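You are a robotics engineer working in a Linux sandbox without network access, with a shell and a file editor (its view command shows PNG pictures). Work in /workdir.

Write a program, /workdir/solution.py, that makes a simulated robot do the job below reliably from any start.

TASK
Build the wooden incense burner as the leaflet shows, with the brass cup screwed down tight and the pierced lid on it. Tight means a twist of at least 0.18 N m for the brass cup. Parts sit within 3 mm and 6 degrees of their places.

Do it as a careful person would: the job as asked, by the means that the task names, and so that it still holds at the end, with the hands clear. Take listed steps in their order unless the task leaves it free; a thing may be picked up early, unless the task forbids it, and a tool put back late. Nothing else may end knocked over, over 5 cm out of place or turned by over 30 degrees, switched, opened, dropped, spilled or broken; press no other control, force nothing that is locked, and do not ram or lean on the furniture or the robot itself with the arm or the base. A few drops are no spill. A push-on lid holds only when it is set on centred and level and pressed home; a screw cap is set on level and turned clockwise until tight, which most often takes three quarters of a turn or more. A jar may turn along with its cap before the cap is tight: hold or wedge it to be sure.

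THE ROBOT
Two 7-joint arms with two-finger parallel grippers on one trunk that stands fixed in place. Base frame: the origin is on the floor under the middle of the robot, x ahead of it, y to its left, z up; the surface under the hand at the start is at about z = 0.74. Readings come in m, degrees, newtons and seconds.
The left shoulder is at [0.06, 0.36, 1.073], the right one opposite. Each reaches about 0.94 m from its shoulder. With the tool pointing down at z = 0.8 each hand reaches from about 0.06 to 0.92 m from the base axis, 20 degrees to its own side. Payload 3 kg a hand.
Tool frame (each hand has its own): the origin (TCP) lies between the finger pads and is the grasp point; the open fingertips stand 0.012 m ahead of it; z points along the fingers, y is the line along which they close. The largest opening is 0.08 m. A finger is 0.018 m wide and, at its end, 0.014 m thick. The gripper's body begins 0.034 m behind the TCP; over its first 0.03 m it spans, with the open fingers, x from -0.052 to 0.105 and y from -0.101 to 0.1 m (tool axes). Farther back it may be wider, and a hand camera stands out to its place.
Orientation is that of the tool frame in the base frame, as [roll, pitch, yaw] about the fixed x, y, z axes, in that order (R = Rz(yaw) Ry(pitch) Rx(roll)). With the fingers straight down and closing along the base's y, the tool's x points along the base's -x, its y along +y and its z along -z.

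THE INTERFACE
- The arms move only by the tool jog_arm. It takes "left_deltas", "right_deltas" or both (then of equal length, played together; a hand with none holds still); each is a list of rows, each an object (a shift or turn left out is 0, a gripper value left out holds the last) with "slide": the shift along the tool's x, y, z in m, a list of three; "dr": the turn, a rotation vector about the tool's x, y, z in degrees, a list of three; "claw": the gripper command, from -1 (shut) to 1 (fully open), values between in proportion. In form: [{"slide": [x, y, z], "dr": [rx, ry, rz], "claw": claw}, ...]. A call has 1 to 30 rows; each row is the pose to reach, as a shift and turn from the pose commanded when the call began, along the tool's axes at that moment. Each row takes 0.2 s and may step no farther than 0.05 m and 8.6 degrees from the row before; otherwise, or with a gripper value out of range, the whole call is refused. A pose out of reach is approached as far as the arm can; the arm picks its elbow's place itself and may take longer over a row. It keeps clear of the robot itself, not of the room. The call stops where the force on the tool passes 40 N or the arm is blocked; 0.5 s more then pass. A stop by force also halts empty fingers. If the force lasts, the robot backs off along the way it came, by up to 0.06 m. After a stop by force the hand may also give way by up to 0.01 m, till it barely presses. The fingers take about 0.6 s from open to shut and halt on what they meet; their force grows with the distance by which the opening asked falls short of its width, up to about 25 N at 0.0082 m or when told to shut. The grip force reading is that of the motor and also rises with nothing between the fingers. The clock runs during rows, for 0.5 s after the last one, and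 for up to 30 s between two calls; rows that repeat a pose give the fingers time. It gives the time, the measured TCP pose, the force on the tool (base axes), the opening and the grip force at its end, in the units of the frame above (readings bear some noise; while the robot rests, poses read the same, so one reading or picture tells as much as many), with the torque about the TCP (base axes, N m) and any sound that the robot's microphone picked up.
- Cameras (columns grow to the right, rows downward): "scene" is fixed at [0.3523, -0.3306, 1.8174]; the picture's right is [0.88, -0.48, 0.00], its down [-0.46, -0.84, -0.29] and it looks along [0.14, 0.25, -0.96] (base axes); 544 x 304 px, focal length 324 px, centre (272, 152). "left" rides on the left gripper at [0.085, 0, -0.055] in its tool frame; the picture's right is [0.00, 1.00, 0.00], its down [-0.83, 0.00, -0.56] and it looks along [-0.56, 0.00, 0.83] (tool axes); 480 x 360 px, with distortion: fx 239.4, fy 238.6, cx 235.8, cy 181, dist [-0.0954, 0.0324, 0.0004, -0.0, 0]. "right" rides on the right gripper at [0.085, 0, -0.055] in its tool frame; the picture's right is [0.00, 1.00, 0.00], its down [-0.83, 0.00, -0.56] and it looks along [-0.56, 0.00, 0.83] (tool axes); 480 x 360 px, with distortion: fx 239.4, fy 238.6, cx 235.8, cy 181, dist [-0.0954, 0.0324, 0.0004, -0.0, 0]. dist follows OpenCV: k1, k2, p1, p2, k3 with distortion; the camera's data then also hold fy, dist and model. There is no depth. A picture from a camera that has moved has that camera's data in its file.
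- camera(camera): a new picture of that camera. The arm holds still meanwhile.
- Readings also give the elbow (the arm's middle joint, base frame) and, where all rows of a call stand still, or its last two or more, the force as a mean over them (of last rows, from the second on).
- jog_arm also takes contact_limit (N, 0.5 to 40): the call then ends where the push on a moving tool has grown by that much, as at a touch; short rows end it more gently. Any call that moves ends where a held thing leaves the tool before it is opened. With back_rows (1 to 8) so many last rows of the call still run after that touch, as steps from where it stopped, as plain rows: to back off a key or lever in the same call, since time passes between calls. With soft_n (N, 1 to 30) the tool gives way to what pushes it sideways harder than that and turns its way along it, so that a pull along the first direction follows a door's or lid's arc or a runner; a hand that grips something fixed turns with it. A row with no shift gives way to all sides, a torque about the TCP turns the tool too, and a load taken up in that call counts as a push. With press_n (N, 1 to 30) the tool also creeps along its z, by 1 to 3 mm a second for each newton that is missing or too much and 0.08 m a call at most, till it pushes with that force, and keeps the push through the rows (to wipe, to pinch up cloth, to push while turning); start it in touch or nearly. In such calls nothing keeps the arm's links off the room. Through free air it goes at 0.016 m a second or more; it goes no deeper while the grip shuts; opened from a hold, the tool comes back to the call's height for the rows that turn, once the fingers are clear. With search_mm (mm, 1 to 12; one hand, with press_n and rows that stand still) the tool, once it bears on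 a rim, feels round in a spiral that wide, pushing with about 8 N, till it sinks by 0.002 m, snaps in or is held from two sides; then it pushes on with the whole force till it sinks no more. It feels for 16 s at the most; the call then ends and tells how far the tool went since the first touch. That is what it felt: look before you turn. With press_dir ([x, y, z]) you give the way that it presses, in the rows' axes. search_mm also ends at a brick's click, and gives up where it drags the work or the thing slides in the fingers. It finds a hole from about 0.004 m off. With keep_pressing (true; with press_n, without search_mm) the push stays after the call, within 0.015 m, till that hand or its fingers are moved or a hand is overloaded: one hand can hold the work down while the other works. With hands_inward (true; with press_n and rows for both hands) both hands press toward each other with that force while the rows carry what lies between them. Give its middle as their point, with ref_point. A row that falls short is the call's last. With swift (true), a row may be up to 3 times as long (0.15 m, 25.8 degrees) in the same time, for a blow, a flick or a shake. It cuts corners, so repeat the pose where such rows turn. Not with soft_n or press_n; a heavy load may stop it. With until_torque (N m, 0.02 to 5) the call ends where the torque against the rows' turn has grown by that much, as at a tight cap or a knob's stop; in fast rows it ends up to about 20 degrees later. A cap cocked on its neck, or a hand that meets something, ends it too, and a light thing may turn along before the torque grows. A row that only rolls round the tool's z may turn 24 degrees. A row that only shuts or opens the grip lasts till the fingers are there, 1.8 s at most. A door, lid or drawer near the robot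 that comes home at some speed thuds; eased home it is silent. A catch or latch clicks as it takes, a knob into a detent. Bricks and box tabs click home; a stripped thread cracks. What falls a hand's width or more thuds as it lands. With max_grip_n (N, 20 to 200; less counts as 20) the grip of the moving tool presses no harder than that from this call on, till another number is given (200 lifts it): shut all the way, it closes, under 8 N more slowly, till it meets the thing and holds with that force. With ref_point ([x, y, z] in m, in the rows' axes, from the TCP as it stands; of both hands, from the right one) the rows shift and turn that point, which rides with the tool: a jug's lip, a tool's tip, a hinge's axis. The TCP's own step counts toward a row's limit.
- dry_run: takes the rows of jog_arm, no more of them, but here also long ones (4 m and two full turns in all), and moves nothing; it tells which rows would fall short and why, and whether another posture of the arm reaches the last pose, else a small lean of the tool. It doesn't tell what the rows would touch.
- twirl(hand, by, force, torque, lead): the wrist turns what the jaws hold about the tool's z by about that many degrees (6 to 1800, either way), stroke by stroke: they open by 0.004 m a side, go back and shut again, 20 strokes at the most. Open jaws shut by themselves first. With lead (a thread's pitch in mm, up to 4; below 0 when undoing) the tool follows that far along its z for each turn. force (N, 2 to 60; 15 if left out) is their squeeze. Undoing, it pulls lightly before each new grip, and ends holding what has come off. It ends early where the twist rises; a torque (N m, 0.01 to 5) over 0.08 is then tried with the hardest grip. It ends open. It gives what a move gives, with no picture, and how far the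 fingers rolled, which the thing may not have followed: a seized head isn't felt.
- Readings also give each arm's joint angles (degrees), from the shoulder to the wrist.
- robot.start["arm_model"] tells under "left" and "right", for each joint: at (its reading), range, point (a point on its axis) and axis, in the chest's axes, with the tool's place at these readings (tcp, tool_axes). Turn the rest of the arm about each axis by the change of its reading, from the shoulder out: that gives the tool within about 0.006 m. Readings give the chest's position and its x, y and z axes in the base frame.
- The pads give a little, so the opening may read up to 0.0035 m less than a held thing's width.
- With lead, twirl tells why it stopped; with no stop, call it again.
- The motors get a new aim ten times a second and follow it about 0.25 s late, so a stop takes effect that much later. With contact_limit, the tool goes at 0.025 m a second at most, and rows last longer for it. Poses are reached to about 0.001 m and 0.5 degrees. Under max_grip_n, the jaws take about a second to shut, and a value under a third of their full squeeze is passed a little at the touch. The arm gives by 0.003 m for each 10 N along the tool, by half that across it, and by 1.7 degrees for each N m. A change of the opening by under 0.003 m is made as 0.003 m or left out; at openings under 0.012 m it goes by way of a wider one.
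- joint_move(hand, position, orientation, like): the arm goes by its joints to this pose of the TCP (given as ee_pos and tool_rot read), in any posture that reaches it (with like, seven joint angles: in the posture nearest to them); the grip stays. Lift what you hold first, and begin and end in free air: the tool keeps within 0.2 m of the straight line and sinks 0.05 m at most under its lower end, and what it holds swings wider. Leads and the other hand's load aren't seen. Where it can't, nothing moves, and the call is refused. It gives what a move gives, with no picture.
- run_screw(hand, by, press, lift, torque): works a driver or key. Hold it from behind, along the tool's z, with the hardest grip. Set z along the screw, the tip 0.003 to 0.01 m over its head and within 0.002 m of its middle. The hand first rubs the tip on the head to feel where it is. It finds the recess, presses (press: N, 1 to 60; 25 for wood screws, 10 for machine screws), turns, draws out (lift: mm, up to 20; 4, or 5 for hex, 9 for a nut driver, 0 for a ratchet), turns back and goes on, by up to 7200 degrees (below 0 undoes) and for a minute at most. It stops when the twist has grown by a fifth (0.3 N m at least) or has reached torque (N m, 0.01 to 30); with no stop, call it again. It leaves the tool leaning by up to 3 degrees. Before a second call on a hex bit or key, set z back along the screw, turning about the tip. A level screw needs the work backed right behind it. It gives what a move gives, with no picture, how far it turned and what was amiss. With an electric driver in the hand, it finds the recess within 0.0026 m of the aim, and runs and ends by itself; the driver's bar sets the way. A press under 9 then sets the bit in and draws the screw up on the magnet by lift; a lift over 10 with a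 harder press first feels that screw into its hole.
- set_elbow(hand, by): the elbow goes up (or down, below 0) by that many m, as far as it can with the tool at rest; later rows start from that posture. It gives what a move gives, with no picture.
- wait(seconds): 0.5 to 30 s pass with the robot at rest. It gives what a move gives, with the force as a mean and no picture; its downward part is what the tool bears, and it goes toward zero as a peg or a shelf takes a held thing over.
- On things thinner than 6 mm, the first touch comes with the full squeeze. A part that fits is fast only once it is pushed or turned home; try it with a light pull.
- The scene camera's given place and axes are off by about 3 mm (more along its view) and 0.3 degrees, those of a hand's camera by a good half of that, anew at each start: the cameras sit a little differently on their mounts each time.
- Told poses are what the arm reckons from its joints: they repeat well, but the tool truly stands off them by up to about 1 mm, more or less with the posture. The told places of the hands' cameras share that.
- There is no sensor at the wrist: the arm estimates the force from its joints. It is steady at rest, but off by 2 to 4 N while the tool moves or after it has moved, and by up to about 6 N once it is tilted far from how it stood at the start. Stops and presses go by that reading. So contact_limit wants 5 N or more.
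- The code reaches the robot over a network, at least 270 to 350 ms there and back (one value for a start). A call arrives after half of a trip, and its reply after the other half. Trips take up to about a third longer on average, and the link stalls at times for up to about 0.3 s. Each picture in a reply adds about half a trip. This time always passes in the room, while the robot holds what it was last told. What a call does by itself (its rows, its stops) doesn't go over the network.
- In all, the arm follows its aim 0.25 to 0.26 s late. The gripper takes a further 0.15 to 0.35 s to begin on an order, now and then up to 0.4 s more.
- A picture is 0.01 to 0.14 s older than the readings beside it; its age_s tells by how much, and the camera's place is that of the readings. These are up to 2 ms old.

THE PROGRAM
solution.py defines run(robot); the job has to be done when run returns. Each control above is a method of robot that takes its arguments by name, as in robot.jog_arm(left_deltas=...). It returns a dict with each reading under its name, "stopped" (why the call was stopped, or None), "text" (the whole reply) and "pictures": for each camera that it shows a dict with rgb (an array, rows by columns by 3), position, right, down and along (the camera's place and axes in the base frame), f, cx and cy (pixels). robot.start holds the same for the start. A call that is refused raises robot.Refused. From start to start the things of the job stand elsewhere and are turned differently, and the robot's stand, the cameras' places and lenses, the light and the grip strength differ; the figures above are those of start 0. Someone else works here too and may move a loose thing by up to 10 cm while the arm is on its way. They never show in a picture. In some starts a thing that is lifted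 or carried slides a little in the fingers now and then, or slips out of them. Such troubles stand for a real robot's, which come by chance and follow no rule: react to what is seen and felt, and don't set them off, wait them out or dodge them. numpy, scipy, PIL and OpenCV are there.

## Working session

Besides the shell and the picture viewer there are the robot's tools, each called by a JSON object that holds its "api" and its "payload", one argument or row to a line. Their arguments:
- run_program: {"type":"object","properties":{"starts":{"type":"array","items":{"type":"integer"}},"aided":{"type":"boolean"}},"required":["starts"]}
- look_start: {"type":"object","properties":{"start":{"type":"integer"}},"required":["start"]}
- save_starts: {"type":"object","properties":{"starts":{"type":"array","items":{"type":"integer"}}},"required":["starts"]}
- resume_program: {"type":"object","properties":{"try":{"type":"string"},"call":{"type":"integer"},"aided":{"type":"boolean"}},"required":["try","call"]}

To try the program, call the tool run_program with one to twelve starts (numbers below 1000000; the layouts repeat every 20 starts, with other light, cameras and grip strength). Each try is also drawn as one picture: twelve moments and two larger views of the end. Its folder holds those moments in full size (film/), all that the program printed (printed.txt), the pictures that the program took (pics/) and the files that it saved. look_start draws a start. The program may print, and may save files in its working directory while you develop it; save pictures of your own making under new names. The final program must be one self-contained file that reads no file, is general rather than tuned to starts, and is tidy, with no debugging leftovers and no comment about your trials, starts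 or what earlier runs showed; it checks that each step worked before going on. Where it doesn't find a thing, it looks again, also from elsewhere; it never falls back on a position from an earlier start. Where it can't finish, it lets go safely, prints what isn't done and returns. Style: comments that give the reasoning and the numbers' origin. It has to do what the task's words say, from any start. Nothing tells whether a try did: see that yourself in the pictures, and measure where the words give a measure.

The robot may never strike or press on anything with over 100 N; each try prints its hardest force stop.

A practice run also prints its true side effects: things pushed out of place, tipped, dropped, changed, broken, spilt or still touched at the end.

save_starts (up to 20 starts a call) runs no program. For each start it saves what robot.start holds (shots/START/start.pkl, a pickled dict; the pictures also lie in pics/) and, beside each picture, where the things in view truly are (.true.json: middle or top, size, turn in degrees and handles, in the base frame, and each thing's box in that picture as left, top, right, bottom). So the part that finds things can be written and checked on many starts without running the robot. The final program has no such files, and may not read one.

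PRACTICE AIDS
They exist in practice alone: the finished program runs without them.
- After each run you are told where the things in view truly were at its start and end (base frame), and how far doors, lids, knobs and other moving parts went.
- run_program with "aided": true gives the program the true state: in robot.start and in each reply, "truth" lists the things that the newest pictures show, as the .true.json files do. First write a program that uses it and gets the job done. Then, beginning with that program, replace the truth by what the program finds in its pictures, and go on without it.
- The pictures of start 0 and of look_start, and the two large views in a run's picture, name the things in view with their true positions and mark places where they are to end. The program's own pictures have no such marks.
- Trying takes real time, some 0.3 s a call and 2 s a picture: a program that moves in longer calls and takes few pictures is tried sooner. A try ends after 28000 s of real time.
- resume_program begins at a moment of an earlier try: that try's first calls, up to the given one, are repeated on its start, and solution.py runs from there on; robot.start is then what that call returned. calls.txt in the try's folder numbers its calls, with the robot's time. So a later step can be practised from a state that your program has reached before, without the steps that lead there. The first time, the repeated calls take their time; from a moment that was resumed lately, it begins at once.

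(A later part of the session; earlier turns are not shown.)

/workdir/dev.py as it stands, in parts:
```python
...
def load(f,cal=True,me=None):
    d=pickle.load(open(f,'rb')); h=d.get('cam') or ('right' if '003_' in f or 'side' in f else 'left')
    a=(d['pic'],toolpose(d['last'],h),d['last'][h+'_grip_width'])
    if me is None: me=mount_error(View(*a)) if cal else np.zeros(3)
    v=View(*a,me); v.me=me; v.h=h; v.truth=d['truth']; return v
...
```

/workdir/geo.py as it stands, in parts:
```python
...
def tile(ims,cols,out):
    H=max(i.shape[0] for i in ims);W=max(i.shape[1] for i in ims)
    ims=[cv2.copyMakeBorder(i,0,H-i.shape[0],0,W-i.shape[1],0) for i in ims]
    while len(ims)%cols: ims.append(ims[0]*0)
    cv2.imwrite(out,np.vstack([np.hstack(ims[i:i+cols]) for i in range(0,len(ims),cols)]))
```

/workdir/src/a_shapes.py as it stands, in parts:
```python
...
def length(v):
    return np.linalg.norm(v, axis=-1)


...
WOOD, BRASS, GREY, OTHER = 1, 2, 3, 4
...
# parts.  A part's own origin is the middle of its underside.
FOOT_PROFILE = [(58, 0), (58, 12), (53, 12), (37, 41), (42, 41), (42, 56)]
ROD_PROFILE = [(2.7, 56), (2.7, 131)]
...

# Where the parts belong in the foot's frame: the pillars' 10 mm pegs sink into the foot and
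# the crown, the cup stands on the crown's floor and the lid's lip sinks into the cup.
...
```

```bash
cd /workdir && cat base.py && cat aided.py
```

```text
import numpy as np, cv2, pickle
from scipy.spatial.transform import Rotation as Rot
def Rz(a): return Rot.from_euler('z',a,degrees=True).as_matrix()
def Ry(a): return Rot.from_euler('y',a,degrees=True).as_matrix()
def Rx(a): return Rot.from_euler('x',a,degrees=True).as_matrix()
DOWN=np.diag([-1.,1,-1]); UP=np.array([0,0,1.])
def ori(yaw=0,pitch=0,roll=0):
    return Rz(yaw)@Rx(roll)@Ry(-pitch)@DOWN
def wrap(a,m): return (a+m/2)%m-m/2
CAMP=np.array([0.085,0,-0.055]); CAMA=np.array([-0.562,0,0.827])
class Bot:
    def __init__(s,robot):
        s.r=robot; s.last=robot.start; s.n=0; s.truth=robot.start.get('truth')
        s.cmd={h:s.pose(h) for h in ('left','right')}; s.k={'left':1,'right':1}
    def pose(s,h):
        return np.array(s.last[h+'_ee_pos']),Rot.from_euler('xyz',s.last[h+'_tool_rot'],degrees=True).as_matrix()
    def take(s,o):
        s.last=o; s.upd(o)
        ex=[l for l in o['text'].split('\n') if not l.startswith(('left','right','chest','time_s','stops so'))]; ex=[l.replace('the force on the tool changed by as much as was asked; the commanded pose now lies on the row\'s line, as far along as the tool got','touch') for l in ex]
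        if ex: print('   >>',ex)
        return o
    def upd(s,o):
        t=o.get('truth'); names={x['name'] for x in t}
        s.truth=t+[x for x in s.truth if x['name'] not in names]
        if len(s.T('pillar'))==4: s.pil=s.T('pillar')
    def sync(s,h): s.cmd[h]=s.pose(h); s.k[h]=1
    def jog(s,h,rows,**k):
        return s.take(s.r.jog_arm(**{h+'_deltas':rows},**k))
    def move(s,h,p,R=None,claw=None,step=0.04,astep=8,**k):
        p0,R0=s.cmd[h]; p=np.array(p,float)
        if R is None: R=R0
        d=R0.T@(p-p0); rv=Rot.from_matrix(R0.T@R).as_rotvec(degrees=True)
        n=int(max(1,np.ceil(np.linalg.norm(d)/step),np.ceil(np.linalg.norm(rv)/astep)))
        n=min(n,30)
        rows=[]
        for i in range(1,n+1):
            r={'slide':[float(x) for x in d*i/n],'dr':[float(x) for x in rv*i/n]}
            if claw is not None: r['claw']=claw
            rows.append(r)
        o=s.jog(h,rows,**k)
        pm,Rm=s.pose(h)
        if o['stopped'] or np.linalg.norm(pm-p)>0.004 or 'soft_n' in k or 'press_n' in k: s.sync(h)
        else:
            s.k[h]+=1; g=max(1/s.k[h],0.15)
            s.cmd[h]=(p+g*(pm-p),R@Rot.from_rotvec(g*Rot.from_matrix(R.T@Rm).as_rotvec()).as_matrix())
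        return o
    def fine(s,h,p,R,ref=(0,0,0),n=4):
        aim=np.array(p,float); goal=aim+R@ref
        for i in range(n):
            s.move(h,aim,R); pm,Rm=s.pose(h); e=goal-(pm+Rm@ref)
            if np.hypot(*e[:2])<0.0005: break
            aim=aim+0.5*e
    def grip(s,h,w,**k):
        return s.jog(h,[{'claw':float(np.clip(w/0.04-1,-1,1))}],**k)
    def view(s,h,target,dist,yaw,pitch):
        R=ori(yaw,pitch)
        return np.array(target)-R@CAMA*dist-R@CAMP,R
    def snap(s,h,name):
        o=s.r.camera(camera=h); p=o['pictures'][h]; s.upd(o)
        pickle.dump({'pic':p,'cam':h,'truth':o.get('truth'),'last':{k:v for k,v in s.last.items() if k!='pictures'}},open(name+'.pkl','wb'))
        return o
    def show(s,h,tag=''):
        l=s.last
        print(tag,'t',l['time_s'],'p',l[h+'_ee_pos'],'r',l[h+'_tool_rot'],'F',l[h+'_wrist_force'],'M',l[h+'_moment'],'w',l[h+'_grip_width'],'g',l[h+'_grip_force'])
    def T(s,name): return [t for t in s.truth if t['name'].endswith(name)]
    def tr(s,*names):
        print('   truth:',' | '.join(f"{t['name'].split()[-1]} {t['centre']} y{t['yaw']:.0f} t{t['tilt']}" for t in s.truth if not names or any(t['name'].endswith(n) for n in names)))
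def heading(h,p): return np.degrees(np.arctan2(p[1]-(0.36 if h=='left' else -0.36),p[0]-0.06))
def pillars(b):
    h='left'
    b.move('right',[0.45,-0.33,1.03],ori(0)); b.snap('right','sv_r')
    b.move(h,[0.45,0.15,1.03],ori(0)); b.snap(h,'sv_l')
    for hh,yaws in (('left',(-150,-60,30)),('right',(-40,50,140))):
        fc=np.r_[b.T('foot')[0]['centre'][:2],0.74]
        for y in yaws:
            b.move(hh,fc+[0,0,0.16],ori(y)); b.snap(hh,f'cal_{hh}{y}')
        b.move(hh,[0.45,0.3 if hh=='left' else -0.33,1.03],ori(0,-15)); b.snap(hh,'sv2_'+hh[0])
    b.grip(h,0.034)
    for k in range(4):
        if k: b.move(h,np.r_[b.T('rack')[0]['centre'][:2],0.93],ori(0)); b.snap(h,f'p{k}rack')
        P=sorted([np.array(t['centre']) for t in b.T('pillar') if abs(t['centre'][2]-0.791)<0.003],key=lambda c:c[1])
        if not P: return False
        R=ori(wrap(b.T('rack')[0]['yaw']+90,180))
        b.move(h,np.r_[P[0][:2],0.92],R); b.move(h,np.r_[P[0][:2],0.85],R); b.snap(h,f'p{k}over'); b.tr('rack','foot')
        P=sorted([np.array(t['centre']) for t in b.T('pillar') if abs(t['centre'][2]-0.791)<0.003],key=lambda c:c[1])
        b.fine(h,np.r_[P[0][:2],0.85],R,n=1)
        p=np.r_[P[0][:2],0.812]; b.fine(h,p,R); b.grip(h,0); b.show(h,'grip')
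        pm,Rm=b.pose(h); tip=Rm.T@(np.r_[P[0][:2],0.756]-pm); tip[1]=0
        b.move(h,p+[0,0,0.02],R,step=0.005); b.move(h,np.r_[p[:2],0.93],R)
        F=b.T('foot')[0]; fc=np.array(F['centre']); fy=wrap(F['yaw']+20,90)-20
        R=ori(fy); off=[(1,-1),(1,1),(-1,-1),(-1,1)][k]
        hole=fc+Rz(fy)@[0.028*off[0],0.028*off[1],0]
        b.move(h,np.r_[hole[:2],0.93],R)
        F=b.T('foot')[0]; fc=np.array(F['centre']); fy=wrap(F['yaw']-fy,90)+fy
        hole=fc+Rz(fy)@[0.028*off[0],0.028*off[1],0]; hole[2]=0.796
        pm,Rm=b.pose(h); t=max(b.T('pillar'),key=lambda t:t['centre'][2]); print('INHAND pillar',(Rm.T@(t['centre']-pm)*1000).round(1),t['tilt'],b.last[h+'_grip_width'])
        b.fine(h,hole+[0,0,0.004]-R@tip,R,tip); b.snap(h,f'p{k}hover'); b.tr('pillar'); print(hole)
        if b.last[h+'_grip_width']<0.01: print('LOST'); return False
        b.move(h,hole+[0,0,-0.012]-R@tip,R,step=0.002,contact_limit=13); b.show(h,'down'); b.tr('pillar')
        b.snap(h,f'p{k}down')
        if max(t['centre'][2] for t in b.T('pillar'))>0.8225: print('NOT SEATED'); return False
        b.grip(h,0.034); b.move(h,b.cmd[h][0]+[0,0,0.07]); b.tr('pillar','foot')
    b.snap(h,'pdone')
    b.move(h,[0.42,0.35,1.0],ori(0))
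    return True
def crown(b):
    h='right'
    C=b.T('crown')[0]; c=np.r_[C['centre'][:2],0.74]; cy=wrap(C['yaw']-20,90)+20
    b.move(h,c+[0,0,0.2],ori(cy),claw=-0.25); b.snap(h,'c_over')
    C=b.T('crown')[0]; c=np.r_[C['centre'][:2],0.74]; cy=wrap(C['yaw']-20,90)+20
    best=None
    for side in (-1,1):
        q=c+Rz(cy)@[0,side*0.13,0]
        d=min(np.hypot(*(q[:2]-t['centre'][:2]))-t['size'][0]*0.6 for t in b.truth if t['name'].split()[-1] in('foot','lid','cup','rack'))
        d=min(d,0.05)-0.001*side
        if best is None or d>best[0]: best=(d,side)
    print('side',best); side=best[1]
    R=ori(cy,0,-side*21.5); g=c+Rz(cy)@[0,side*0.0465,0.032]
    b.move(h,g-R[:,2]*0.04,R); b.snap(h,'c_pre'); b.move(h,g,R,step=0.005,contact_limit=8); b.fine(h,g,R); b.grip(h,0); b.show(h,'grip'); b.tr('crown','foot','cup','lid'); b.snap(h,'c_grip')
    b.move(h,g+[0,0,0.02],R,step=0.005); b.show(h,'lift'); b.tr('crown')
    b.move(h,g+[0,0,0.15],R,step=0.03); b.show(h,'lift'); b.tr('crown'); b.snap(h,'c_lift')
    def rel():
        C=b.T('crown')[0]; pm,Rm=b.pose(h); return Rm.T@(np.array(C['centre'])-[0,0,0.0305]-pm)
    tip=rel()
    F=b.T('foot')[0]; fc=np.r_[F['centre'][:2],0.74]; fy=wrap(F['yaw']-25,90)+25
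    R=ori(fy,0,-side*21.5)
    b.move(h,fc+[0,0,0.15]-R@tip,R,step=0.03); b.tr('crown','foot'); tip=rel()
    if b.last[h+'_grip_width']<0.002: print('LOST'); return False
    print('INHAND crown',(tip*1000).round(1),b.T('crown')[0]['tilt'])
    b.fine(h,fc+[0,0,0.136]-R@tip,R,tip); b.snap(h,'c_hover'); b.tr('crown','foot')
    b.move(h,fc+[0,0,0.118]-R@tip,R,step=0.002,contact_limit=12); b.show(h,'down1'); b.tr('crown','foot'); b.snap(h,'c_mid')
    b.move(h,fc+[0,0,0.105]-R@tip,R,step=0.002,contact_limit=12); b.show(h,'down2'); b.tr('crown','foot','pillar'); b.snap(h,'c_down')
    b.grip(h,0.025); b.tr('crown'); b.move(h,b.cmd[h][0]-R[:,2]*0.05,step=0.015); b.move(h,fc+[0,0,0.24],ori(fy),claw=1); b.snap(h,'c_done'); b.tr('crown','foot','pillar')
    return True
def cup(b):
    h='right'
    c=np.r_[b.T('cup')[0]['centre'][:2],0.74]; R=ori(heading(h,c)+45)
    b.move(h,c+[0,0,0.24],R,claw=1); b.move(h,c+[0,0,0.10],R);  b.snap(h,'u_over')
    c=np.r_[b.T('cup')[0]['centre'][:2],0.74]; b.move(h,c+[0,0,0.08],R)
    b.move(h,c+[0,0,0.044],R,step=0.005,contact_limit=8); b.grip(h,0); b.show(h,'grip'); b.tr('cup')
    b.move(h,c+[0,0,0.24],R,step=0.03)
    def rel():
        C=b.T('cup')[0]; pm,Rm=b.pose(h); return Rm.T@(np.array(C['centre'])-[0,0,0.026]-pm)
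    F=b.T('foot')[0]; fc=np.r_[F['centre'][:2],0.74]; R=ori(45)
    b.move(h,fc+[0,0,0.24],R,step=0.03); tip=rel()
    if b.last[h+'_grip_width']<0.02: print('LOST'); return False
    print('INHAND cup',(tip*1000).round(1),b.T('cup')[0]['tilt'])
    b.fine(h,fc+[0,0,0.15]-R@tip,R,tip,n=1); b.snap(h,'u_high'); tip=rel()
    b.fine(h,fc+[0,0,0.135]-R@tip,R,tip); b.snap(h,'u_hover'); b.tr('cup','foot')
    b.move(h,fc+[0,0,0.12]-R@tip,R,step=0.0015,contact_limit=12); b.show(h,'down'); b.tr('cup','foot'); b.snap(h,'u_down')
    return True

def screw(b):
    h='right'
    fc=np.r_[b.T('foot')[0]['centre'][:2],0.74]; hd=heading(h,fc); z=b.pose(h)[0][2]
    turn=45-(hd-70)
    for i in range(10):
        n=int(np.ceil(turn/15))
        o=b.jog(h,[{}]*2+[{'dr':[0,0,turn*(j+1)/n]} for j in range(n)],press_n=8,until_torque=0.3); b.sync(h); b.show(h,'stroke'); b.tr('cup','foot')
        p,R=b.pose(h); y=np.degrees(np.arctan2(-R[1,0],-R[0,0])); y=wrap(y-hd-45,360)+hd+45
        if o['stopped']:
            M=[]
            for j in range(8): M.append(b.jog(h,[{'dr':[0,0,1.5]}],press_n=8)[h+'_moment'][2])
            print('twist',np.mean(M).round(2),M); b.tr('cup','foot'); y-=12; b.sync(h)
        b.grip(h,0.063)
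        if o['stopped'] and np.mean(M)>0.35: break
        b.move(h,np.r_[fc[:2],0.907],ori((y+hd+160)/2),astep=8)
        b.move(h,np.r_[fc[:2],0.907],ori(hd+160),astep=8); b.grip(h,0); turn=230
    b.move(h,fc+[0,0,0.24],ori(y)); b.move(h,fc+[0,0,0.24],ori(hd),claw=0); b.snap(h,'u_done')
    return True
def lid(b):
    h='right'
    c=np.r_[b.lid[:2],0.74]; R=ori(heading(h,c))
    b.move(h,c+[0,0,0.24],R,claw=0); b.move(h,c+[0,0,0.10],R);  b.snap(h,'l_over')
    c=np.r_[b.T('lid')[0]['centre'][:2],0.74]; b.move(h,c+[0,0,0.08],R)
    b.move(h,c+[0,0,0.045],R,step=0.005,contact_limit=10); b.grip(h,0); b.show(h,'grip'); b.tr('lid')
    b.move(h,c+[0,0,0.25],R,step=0.03)
    def rel():
        C=b.T('lid')[0]; pm,Rm=b.pose(h); return Rm.T@(np.array(C['centre'])-[0,0,0.0265]-pm)
    fc=np.r_[b.foot[:2],0.74]; R=ori(35)
    b.move(h,fc+[0,0,0.25],R,step=0.03); b.snap(h,'l_high')
    if b.last[h+'_grip_width']<0.005: print('LOST'); return False
    tip=rel(); print('INHAND lid',(tip*1000).round(1),b.T('lid')[0]['tilt'])
    fc=np.r_[b.T('cup')[0]['centre'][:2],0.74]
    b.fine(h,fc+[0,0,0.18]-R@tip,R,tip); b.snap(h,'l_hover')
    b.move(h,fc+[0,0,0.163]-R@tip,R,step=0.0015,contact_limit=14); b.show(h,'down'); b.tr('lid','cup')
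    b.grip(h,0.04); b.move(h,fc+[0,0,0.27],R); b.snap(h,'l_done'); b.tr('lid','cup')
    return True
def run(robot):
    b=Bot(robot)
    o=b.snap('right','s0'); b.lid=[t for t in robot.start['truth'] if t['name']=='pierced lid'][0]['centre']
    ok=pillars(b) and crown(b) and cup(b) and screw(b)
    if ok:
        b.foot=b.T('cup')[0]['centre']; ok=lid(b)
    if not ok:
        b.take(robot.wait(seconds=3))
        for h in ('left','right'): b.move(h,b.pose(h)[0]+[0,0,0.1]); b.snap(h,'end_'+h)
    print('RESULT',ok); print(' '*1500)
```

```bash
cd /workdir && ls start0/pics v | head -80; ls runs; cat geo.py | head -60; cat mont.py; cat shots/0/pics/000_scene.true.json | head -c 2500
```

```text
start0/pics:
000_left.json
000_left.png
000_right.json
000_right.png
000_scene.json
000_scene.png

v:
a.png
b.png
h.png
scene0.png
scene1.png
002_start16
003_start14
004_start14
005_start14
006_start17
007_start17
008_start17
009_start17
010_start17
011_start17
012_start0
012_start1
012_start10
012_start16
012_start3
012_start8
import numpy as np,cv2,pickle
def K(p): return np.array([[p['f'],0,p['cx']],[0,p.get('fy',p['f']),p['cy']],[0,0,1.]])
def Rc(p): return np.array([p['right'],p['down'],p['along']],float)
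def dist(p): return np.array(p.get('dist',[0,0,0,0,0]),float)
def proj(p,X):
    X=np.asarray(X,float); c=(X-np.array(p['position']))@Rc(p).T
    x=c[...,0]/c[...,2]; y=c[...,1]/c[...,2]; k1,k2,p1,p2,k3=dist(p); r=x*x+y*y
    g=1+k1*r+k2*r*r+k3*r**3
    xd=x*g+2*p1*x*y+p2*(r+2*x*x); yd=y*g+p1*(r+2*y*y)+2*p2*x*y
    return np.stack([p['f']*xd+p['cx'],p.get('fy',p['f'])*yd+p['cy']],-1)
def ray(p,uv):
    n=cv2.undistortPoints(np.array(uv,float).reshape(-1,1,2),K(p),dist(p)).reshape(-1,2)
    d=np.c_[n,np.ones(len(n))]@Rc(p); return d/np.linalg.norm(d,axis=1)[:,None]
def plane(p,o,ex,ey,xr,yr,res,grid=True):
    xs=np.arange(xr[0],xr[1],res); ys=np.arange(yr[1],yr[0],-res)
    X=np.array(o)+xs[None,:,None]*np.array(ex)+ys[:,None,None]*np.array(ey)
    uv=proj(p,X).astype(np.float32)
    im=cv2.remap(np.ascontiguousarray(p['rgb'][:,:,::-1]),uv[...,0],uv[...,1],cv2.INTER_CUBIC)
    im=(255*(im/255.)**0.7).astype(np.uint8)
    if grid:
        g=im.copy()
        for x in np.arange(np.ceil(xr[0]*100),xr[1]*100):
            u=int(round((x/100-xr[0])/res)); cv2.line(g,(u,0),(u,len(ys)),(255,255,0),1); cv2.putText(im,f'{x*10:.0f}',(u+2,12),0,0.4,(255,255,255),1)
        for y in np.arange(np.ceil(yr[0]*100),yr[1]*100):
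            v=int(round((yr[1]-y/100)/res)); cv2.line(g,(0,v),(len(xs),v),(255,255,0),1); cv2.putText(im,f'{y*10:.0f}',(2,v-2),0,0.4,(255,255,255),1)
        im=cv2.addWeighted(im,0.75,g,0.25,0)
    return im
def side(p,c,xr,yr,res):
    d=np.array(c[:2])-p['position'][:2]; d/=np.linalg.norm(d)
    return plane(p,[c[0],c[1],0.74],[d[1],-d[0],0],[0,0,1],xr,yr,res)
def top(p,c,z,yaw,r,res):
    a=np.radians(yaw)
    return plane(p,[c[0],c[1],z],[np.sin(a),-np.cos(a),0],[np.cos(a),np.sin(a),0],(-r,r),(-r,r),res)
def L(f): return pickle.load(open(f,'rb'))['pic']
def tri(obs):
    A=np.zeros((3,3));b=np.zeros(3)
    for p,uv in obs:
        d=ray(p,uv)[0]; M=np.eye(3)-np.outer(d,d); A+=M; b+=M@p['position']
    X=np.linalg.solve(A,b); return X,[np.round(proj(p,X)-uv,1) for p,uv in obs]
def tile(ims,cols,out):
    H=max(i.shape[0] for i in ims);W=max(i.shape[1] for i in ims)
    ims=[cv2.copyMakeBorder(i,0,H-i.shape[0],0,W-i.shape[1],0) for i in ims]
    while len(ims)%cols: ims.append(ims[0]*0)
    cv2.imwrite(out,np.vstack([np.hstack(ims[i:i+cols]) for i in range(0,len(ims),cols)]))
import sys,pickle,cv2,numpy as np
# mont.py out cols scale files...
out,cols,sc=sys.argv[1],int(sys.argv[2]),float(sys.argv[3])
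ims=[]
for f in sys.argv[4:]:
    if f.endswith('pkl'): im=pickle.load(open(f,'rb'))['pic']['rgb'][:,:,::-1]
    else: im=cv2.imread(f)
    if im.shape[0]==360 and im.shape[1]==480: im=im[::-1,::-1]
    im=cv2.resize(np.ascontiguousarray(im),None,fx=sc,fy=sc,interpolation=cv2.INTER_CUBIC)
    cv2.putText(im,f.split('/')[-1][:-4],(5,15),0,0.5,(0,255,255),1)
    ims.append(im)
H=max(i.shape[0] for i in ims);W=max(i.shape[1] for i in ims)
ims=[cv2.copyMakeBorder(i,0,H-i.shape[0],0,W-i.shape[1],0) for i in ims]
while len(ims)%cols: ims.append(ims[0]*0)
cv2.imwrite(out,np.vstack([np.hstack(ims[i:i+cols]) for i in range(0,len(ims),cols)]))
{"time_s": 0.0, "things": [{"name": "burner foot", "centre": [0.532, -0.096, 0.806], "size": [0.116, 0.116, 0.131], "yaw": 93.0, "tilt": 0, "foot_top_z": [0.74, 0.871], "box": [262, 138, 309, 181]}, {"name": "brass pillar", "centre": [0.559, 0.22, 0.791], "size": [0.017, 0.017, 0.07], "yaw": -124.0, "tilt": 0, "foot_top_z": [0.756, 0.826], "box": [247, 74, 252, 83]}, {"name": "brass pillar", "centre": [0.533, 0.182, 0.791], "size": [0.017, 0.017, 0.07], "yaw": -124.0, "tilt": 0, "foot_top_z": [0.756, 0.826], "box": [245, 83, 251, 94]}, {"name": "brass pillar", "centre": [0.508, 0.144, 0.791], "size": [0.017, 0.017, 0.07], "yaw": -124.0, "tilt": 0, "foot_top_z": [0.756, 0.826], "box": [244, 95, 249, 106]}, {"name": "brass pillar", "centre": [0.482, 0.106, 0.791], "size": [0.017, 0.017, 0.07], "yaw": -124.0, "tilt": 0, "foot_top_z": [0.756, 0.826], "box": [242, 108, 248, 118]}, {"name": "burner crown", "centre": [0.663, -0.283, 0.77], "size": [0.116, 0.116, 0.061], "yaw": -142.0, "tilt": 0, "foot_top_z": [0.74, 0.801], "box": [335, 163, 374, 210]}, {"name": "pierced lid", "centre": [0.436, -0.282, 0.766], "size": [0.054, 0.054, 0.053], "yaw":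 -97.0, "tilt": 0, "foot_top_z": [0.74, 0.793]}, {"name": "brass cup", "centre": [0.577, -0.483, 0.766], "size": [0.052, 0.052, 0.052], "yaw": 106.0, "tilt": 0, "foot_top_z": [0.74, 0.792], "box": [351, 249, 370, 267]}, {"name": "pillar rack", "centre": [0.52, 0.163, 0.753], "size": [0.2, 0.06, 0.026], "yaw": -124.0, "tilt": 0, "foot_top_z": [0.74, 0.766], "box": [236, 73, 259, 127]}, {"name": "leaflet", "centre": [0.872, 0.051, 0.873], "size": [0.42, 0.193, 0.265], "yaw": -85.0, "tilt": 0, "foot_top_z": [0.74, 1.005], "box": [293, 0, 429, 143]}]}
```

View /workdir/start0/pics/000_scene.png

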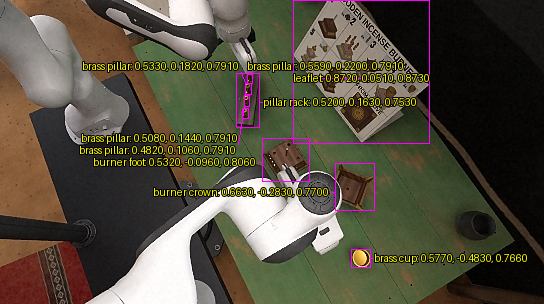

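```bash
cd /workdir && export OMP_NUM_THREADS=1 OPENBLAS_NUM_THREADS=1 && python - <<'E'
s=open('src/a_shapes.py').read()
a=s.index('FOOT_PROFILE = [');b=s.index('# Where the parts belong')
s=s[:a]+'''FOOT_PROFILE = [(58, 0), (58, 12), (53.6, 12), (38.6, 40), (42, 40), (42, 56)]
ROD_PROFILE = [(2.7, 56), (2.7, 131)]
CROWN_PROFILE = [(41.8, 0), (41.8, 15), (53.2, 43), (46.8, 43), (36.2, 15)]
HORN_PROFILE = [(6.9, 43, 46.3), (2.1, 61, 55.9)]            # third: offset along x and y
PILLAR_PROFILE = [(3, 0), (4, 1.9), (4, 10), (8.5, 10), (8.5, 13.5), (4.7, 18.5), (7.8, 28),
                  (7.8, 42), (4.7, 51.5), (8.5, 56.5), (8.5, 60), (4, 60), (4, 68.1), (3, 70)]
CUP_PROFILE = [(17.4, 0), (17.4, 3.1), (9.8, 7), (9.8, 14), (24.7, 21.1), (26, 27.6), (26, 52),
               (23, 52), (23, 24)]
LID_PROFILE = [(20, 0), (22.5, 8), (27, 8), (27, 10), (23, 10), (21.3, 20), (13.6, 28), (4, 32.6),
               (4, 36), (7, 37.6), (7, 48), (2.8, 53)]
HOLE_RADII = [4.4, 4.4]

'''+s[b:]
open('src/a_shapes.py','w').write(s)
E
cat > t2.py <<'E'
from dev import *
fs=sys.argv[1:]
ims=[]
for f in fs:
    v=load(f)
    a=(255*(v.rgb[:,:,::-1]/255)**0.8).astype(np.uint8)
    c=v.paint[...,None]*[0,90,0]+v.white[...,None]*[255,255,255]+v.likeness[WOOD][...,None]*[0,0,255]+v.likeness[BRASS][...,None]*[0,255,255]+v.likeness[GREY][...,None]*[255,60,0]
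    ims+=[a[::-1,::-1],np.clip(c,0,255).astype(np.uint8)[::-1,::-1]]
tile(ims,4,'v/a.png')
E
python t2.py runs/012_start{0,1,3,8,10,16}/sv2_r.pkl
```

```text
(no output)
```

View /workdir/v/a.png

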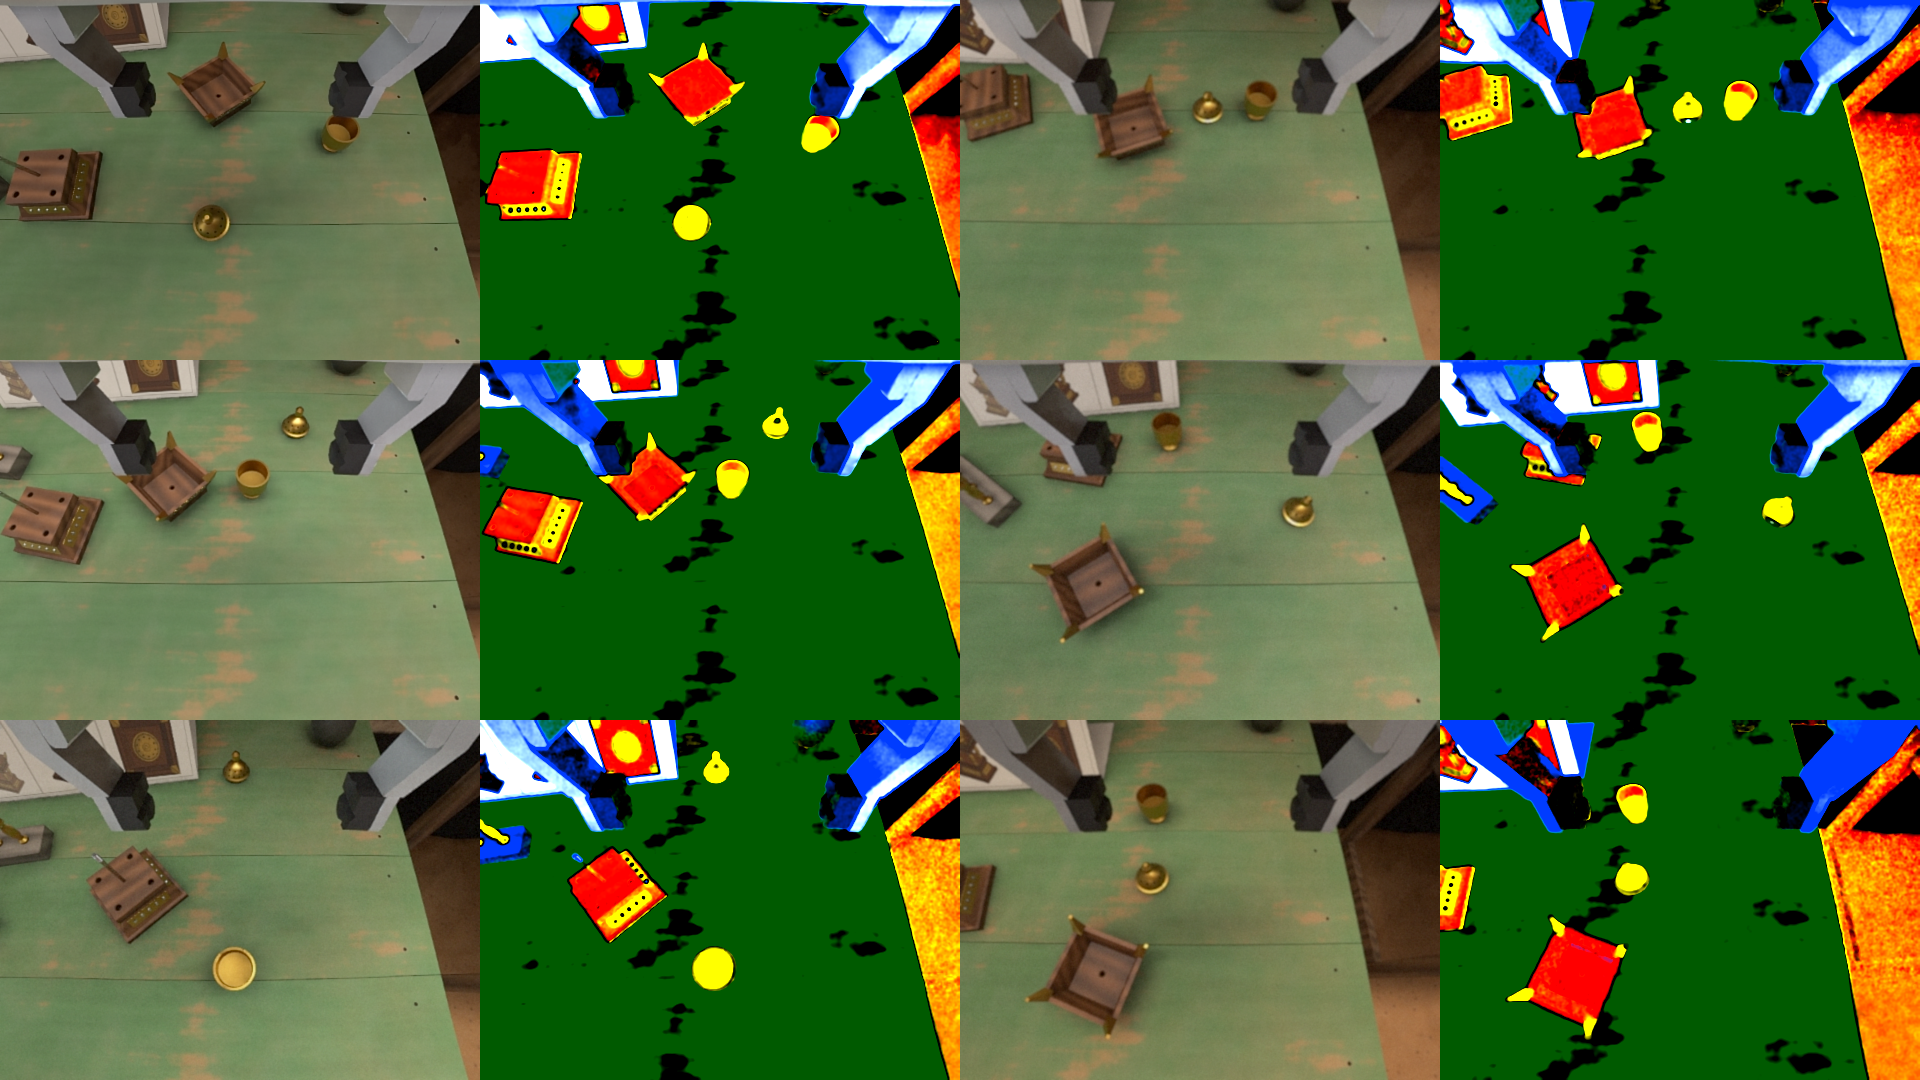

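```bash
cd /workdir && export OMP_NUM_THREADS=1 OPENBLAS_NUM_THREADS=1 && cat > t3.py <<'E'
from dev import *
S={'L':np.array([.06,.36]),'R':np.array([.06,-.36])}
for s in range(20):
    T=json.load(open(f'shots/{s}/pics/000_scene.true.json'))['things']; d=pickle.load(open(f'shots/{s}/start.pkl','rb'))
    g=lambda n:[np.array(t['centre'][:2]) for t in T if t['name'].endswith(n)]
    o=f'{s:2d} '
    for n in('foot','pillar','crown','cup','lid'):
        P=g(n)
        o+=f" {n} "+(' '.join(f"{max(length(p-S[h]) for p in P):.2f}" for h in 'LR') if P else '?')
    print(o,np.round(d['left_ee_pos'],2),np.round(d['right_ee_pos'],2),np.round(d['chest position'],3),np.round(d['chest axes'][0],2))
print(d['arm_model']['right'])
E
python t3.py
```

```text
 0  foot 0.66 0.54 pillar 0.52 0.77 crown 0.88 0.61 cup 0.99 0.53 lid 0.74 0.38 [0.52 0.19 1.  ] [ 0.46 -0.29  1.04] [0.   0.   1.07] [1. 0. 0.]
 1  foot 0.66 0.72 pillar 0.52 0.86 crown 0.78 0.55 cup 0.97 0.58 lid 0.90 0.58 [0.57 0.36 1.08] [ 0.52 -0.19  1.08] [-0.   -0.    1.07] [1. 0. 0.]
 2  foot 0.68 0.68 pillar 0.58 0.90 crown 0.49 0.48 cup 0.83 0.59 lid 0.93 0.57 [0.47 0.21 1.07] [ 0.55 -0.22  1.01] [0.   0.   1.07] [1. 0. 0.]
 3  foot 0.60 0.58 pillar 0.65 0.87 crown 0.78 0.56 cup 0.89 0.54 lid 1.05 0.68 [0.48 0.19 1.02] [ 0.51 -0.2   1.  ] [-0.    0.    1.07] [1. 0. 0.]
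 4  foot 0.64 0.71 pillar 0.52 0.84 crown 0.78 0.62 cup 0.90 0.60 lid 0.57 0.44 [0.53 0.36 1.02] [ 0.59 -0.15  1.04] [ 0.   -0.    1.07] [1. 0. 0.]
 5  foot 0.56 0.61 pillar 0.61 0.92 crown 0.82 0.59 cup 0.67 0.71 lid 0.75 0.65 [0.56 0.41 1.06] [ 0.57 -0.2   1.01] [ 0.   -0.    1.07] [1. 0. 0.]
 6  foot 0.49 0.65 pillar 0.59 0.96 crown 0.70 0.58 cup 0.86 0.72 lid 0.74 0.38 [0.3  0.71 1.01] [ 0.41 -0.04  1.08] [ 0.   -0.    1.07] [1. 0. 0.]
 7  foot 0.57 0.62 pillar 0.63 0.94 crown 0.74 0.55 cup 0.85 0.67 lid 1.01 0.73 [0.58 0.26 1.1 ] [ 0.65 -0.23  1.09] [-0.   -0.    1.07] [1. 0. 0.]
 8  foot 0.77 0.67 pillar 0.63 0.78 crown 0.65 0.42 cup 0.90 0.65 lid 0.99 0.51 [0.5  0.15 1.01] [ 0.51 -0.28  1.  ] [0.   0.   1.07] [1. 0. 0.]
 9  foot 0.53 0.44 pillar 0.54 0.85 crown 0.72 0.60 cup 0.77 0.48 lid 0.91 0.56 [0.54 0.29 1.02] [ 0.5  -0.23  1.09] [0.   0.   1.07] [1. 0. 0.]
10  foot 0.69 0.50 pillar 0.63 0.77 crown 0.45 0.63 cup 0.76 0.34 lid 0.99 0.72 [0.67 0.2  1.1 ] [ 0.49 -0.36  1.01] [ 0.   -0.    1.07] [1. 0. 0.]
11  foot 0.66 0.71 pillar 0.69 0.95 crown 0.71 0.56 cup 0.86 0.59 lid 1.06 0.74 [0.35 0.66 1.01] [ 0.52 -0.19  1.  ] [-0.    0.    1.07] [1. 0. 0.]
12  foot 0.55 0.64 pillar 0.64 0.91 crown 0.72 0.50 cup 0.65 0.60 lid 0.80 0.63 [0.45 0.35 1.  ] [ 0.63 -0.2   1.08] [-0.   -0.    1.07] [1. 0. 0.]
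13  foot 0.68 0.67 pillar 0.41 0.76 crown 0.53 0.40 cup 0.70 0.23 lid 0.76 0.46 [0.64 0.26 1.05] [ 0.55 -0.19  1.09] [ 0.   -0.    1.07] [1. 0. 0.]
14  foot 0.66 0.67 pillar 0.57 0.89 crown 0.80 0.59 cup 0.95 0.55 lid 0.89 0.56 [0.62 0.26 1.07] [ 0.63 -0.29  1.  ] [ 0.   -0.    1.07] [1. 0. 0.]
15  foot 0.73 0.68 pillar 0.54 0.65 crown 0.85 0.60 cup 0.99 0.61 lid 0.90 0.46 [0.53 0.16 1.  ] [ 0.57 -0.4   1.1 ] [-0.   -0.    1.07] [1. 0. 0.]
16  foot 0.52 0.63 pillar 0.58 0.88 crown 0.64 0.37 cup 0.86 0.63 lid 0.78 0.50 [0.5  0.3  1.02] [ 0.6  -0.16  1.  ] [-0.    0.    1.07] [1. 0. 0.]
17  foot 0.49 0.59 pillar 0.42 0.82 crown 0.65 0.35 cup 0.71 0.51 lid 0.87 0.46 [0.51 0.33 1.07] [ 0.5  -0.15  1.05] [0.   0.   1.07] [1. 0. 0.]
18  foot 0.44 0.57 pillar 0.43 0.81 crown 0.53 0.39 cup 0.65 0.64 lid 0.78 0.50 [0.48 0.32 1.04] [ 0.41 -0.05  1.06] [0.   0.   1.07] [1. 0. 0.]
19  foot 0.77 0.58 pillar 0.61 0.73 crown 0.69 0.40 cup 0.86 0.55 lid 1.00 0.67 [0.48 0.07 1.02] [ 0.59 -0.3   1.01] [-0.   -0.    1.07] [1. 0. 0.]
{'at': [4.71, 1.17, 1.63, 126.39, -0.05, 52.36, 6.27], 'range': [[-164.0, 164.0], [-99.0, 99.0], [-164.0, 164.0], [6.0, 174.0], [-164.0, 164.0], [-33.0, 179.0], [-209.0, 119.0]], 'point': [[0.06, -0.36, 0.0], [0.06, -0.36, 0.0], [0.0664, -0.3595, 0.3159], [0.1484, -0.3504, 0.3143], [0.5009, -0.3111, 0.1456], [0.5009, -0.3111, 0.1456], [0.5885, -0.3013, 0.0387]], 'axis': [[0.0, 0.0, 1.0], [-0.0822, 0.9966, 0.0], [0.0204, 0.0017, 0.9998], [-0.1104, 0.9939, 0.0006], [0.7878, 0.0879, -0.6096], [-0.1109, 0.9938, -0.0001], [0.0015, 0.0001, -1.0]], 'slides': [False, False, False, False, False, False, False], 'tcp': [0.5887, -0.3013, -0.0613], 'tool_axes': [[-1.0, -0.0017, -0.0015], [-0.0017, 1.0, 0.0001], [0.0015, 0.0001, -1.0]]}
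```

```bash
cd /workdir && grep -il "fall short\|dry" runs/*/printed.txt runs/*/calls.txt; grep -ih "short" runs/*/printed.txt | cut -c1-400 | sort | uniq | head -8; grep -h ">>" runs/*/printed.txt | sed 's/[0-9.]\+/N/g' | cut -c1-300 | sort | uniq -c | sort -rn | head -30; tail -3 runs/012_start0/calls.txt | cut -c1-300; ls runs/012_start0 | head -70 | tr '\n' ' '
```

```text
     65    >> ['stops so far: N, the hardest at N N']
     14    >> ['stopped in row N (right hand): the torque grew by the amount asked; the commanded pose is now the measured one']
      8    >> ['fingers rolled: N', 'strokes: N']
      5    >> ['stopped in row N (right hand): touch']
      4    >> ['stopped in row N (left hand): touch']
      2    >> ['stops so far: N, the hardest at N N', "stopped in row N (left hand): the force on the tool changed by as much as was asked; the commanded pose now lies on the row's line, as far along as the tool got"]
      2    >> ['stopped in row N (right hand): the force on the tool passed its limit at N N (the readings are from after the stop); the commanded pose is now the measured one']
      1    >> ['stops so far: N, the hardest at N N', "stopped in row N (right hand): the force on the tool changed by as much as was asked; the commanded pose now lies on the row's line, as far along as the tool got"]
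      1    >> ['stopped in row N (left hand): the force on the tool passed its limit at N N (the readings are from after the stop); the commanded pose is now the measured one']
      1    >> ['heard: thud', 'stops so far: N, the hardest at N N', 'stopped in row N (left hand): the force on the tool passed its limit at N N (the readings are from after the stop); the commanded pose is now the measured one']
      1    >> ["stopped in row N (left hand): the force on the tool changed by as much as was asked; the commanded pose now lies on the row's line, as far along as the tool got"]
212 364.8 s jog_arm
213 366.0 s jog_arm
214 366.4 s camera
c_done.pkl c_down.pkl c_grip.pkl c_hover.pkl c_lift.pkl c_mid.pkl c_over.pkl c_pre.pkl cal_left-150.pkl cal_left-60.pkl cal_left30.pkl cal_right-40.pkl cal_right140.pkl cal_right50.pkl calls.txt film film.png l_done.pkl l_high.pkl l_hover.pkl l_over.pkl p0down.pkl p0hover.pkl p0over.pkl p1down.pkl p1hover.pkl p1over.pkl p1rack.pkl p2down.pkl p2hover.pkl p2over.pkl p2rack.pkl p3down.pkl p3hover.pkl p3over.pkl p3rack.pkl pdone.pkl pics printed.txt s0.pkl solution.py sv2_l.pkl sv2_r.pkl sv_l.pkl sv_r.pkl u_done.pkl u_down.pkl u_high.pkl u_hover.pkl u_over.pkl 
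```

```bash
cd /workdir && python mont.py v/a.png 4 0.85 shots/{0,1,2,3,4,5,6,7,8,9,10,11,12,13,14,15,16,17,18,19}/pics/000_scene.png
```

```text
(no output)
```

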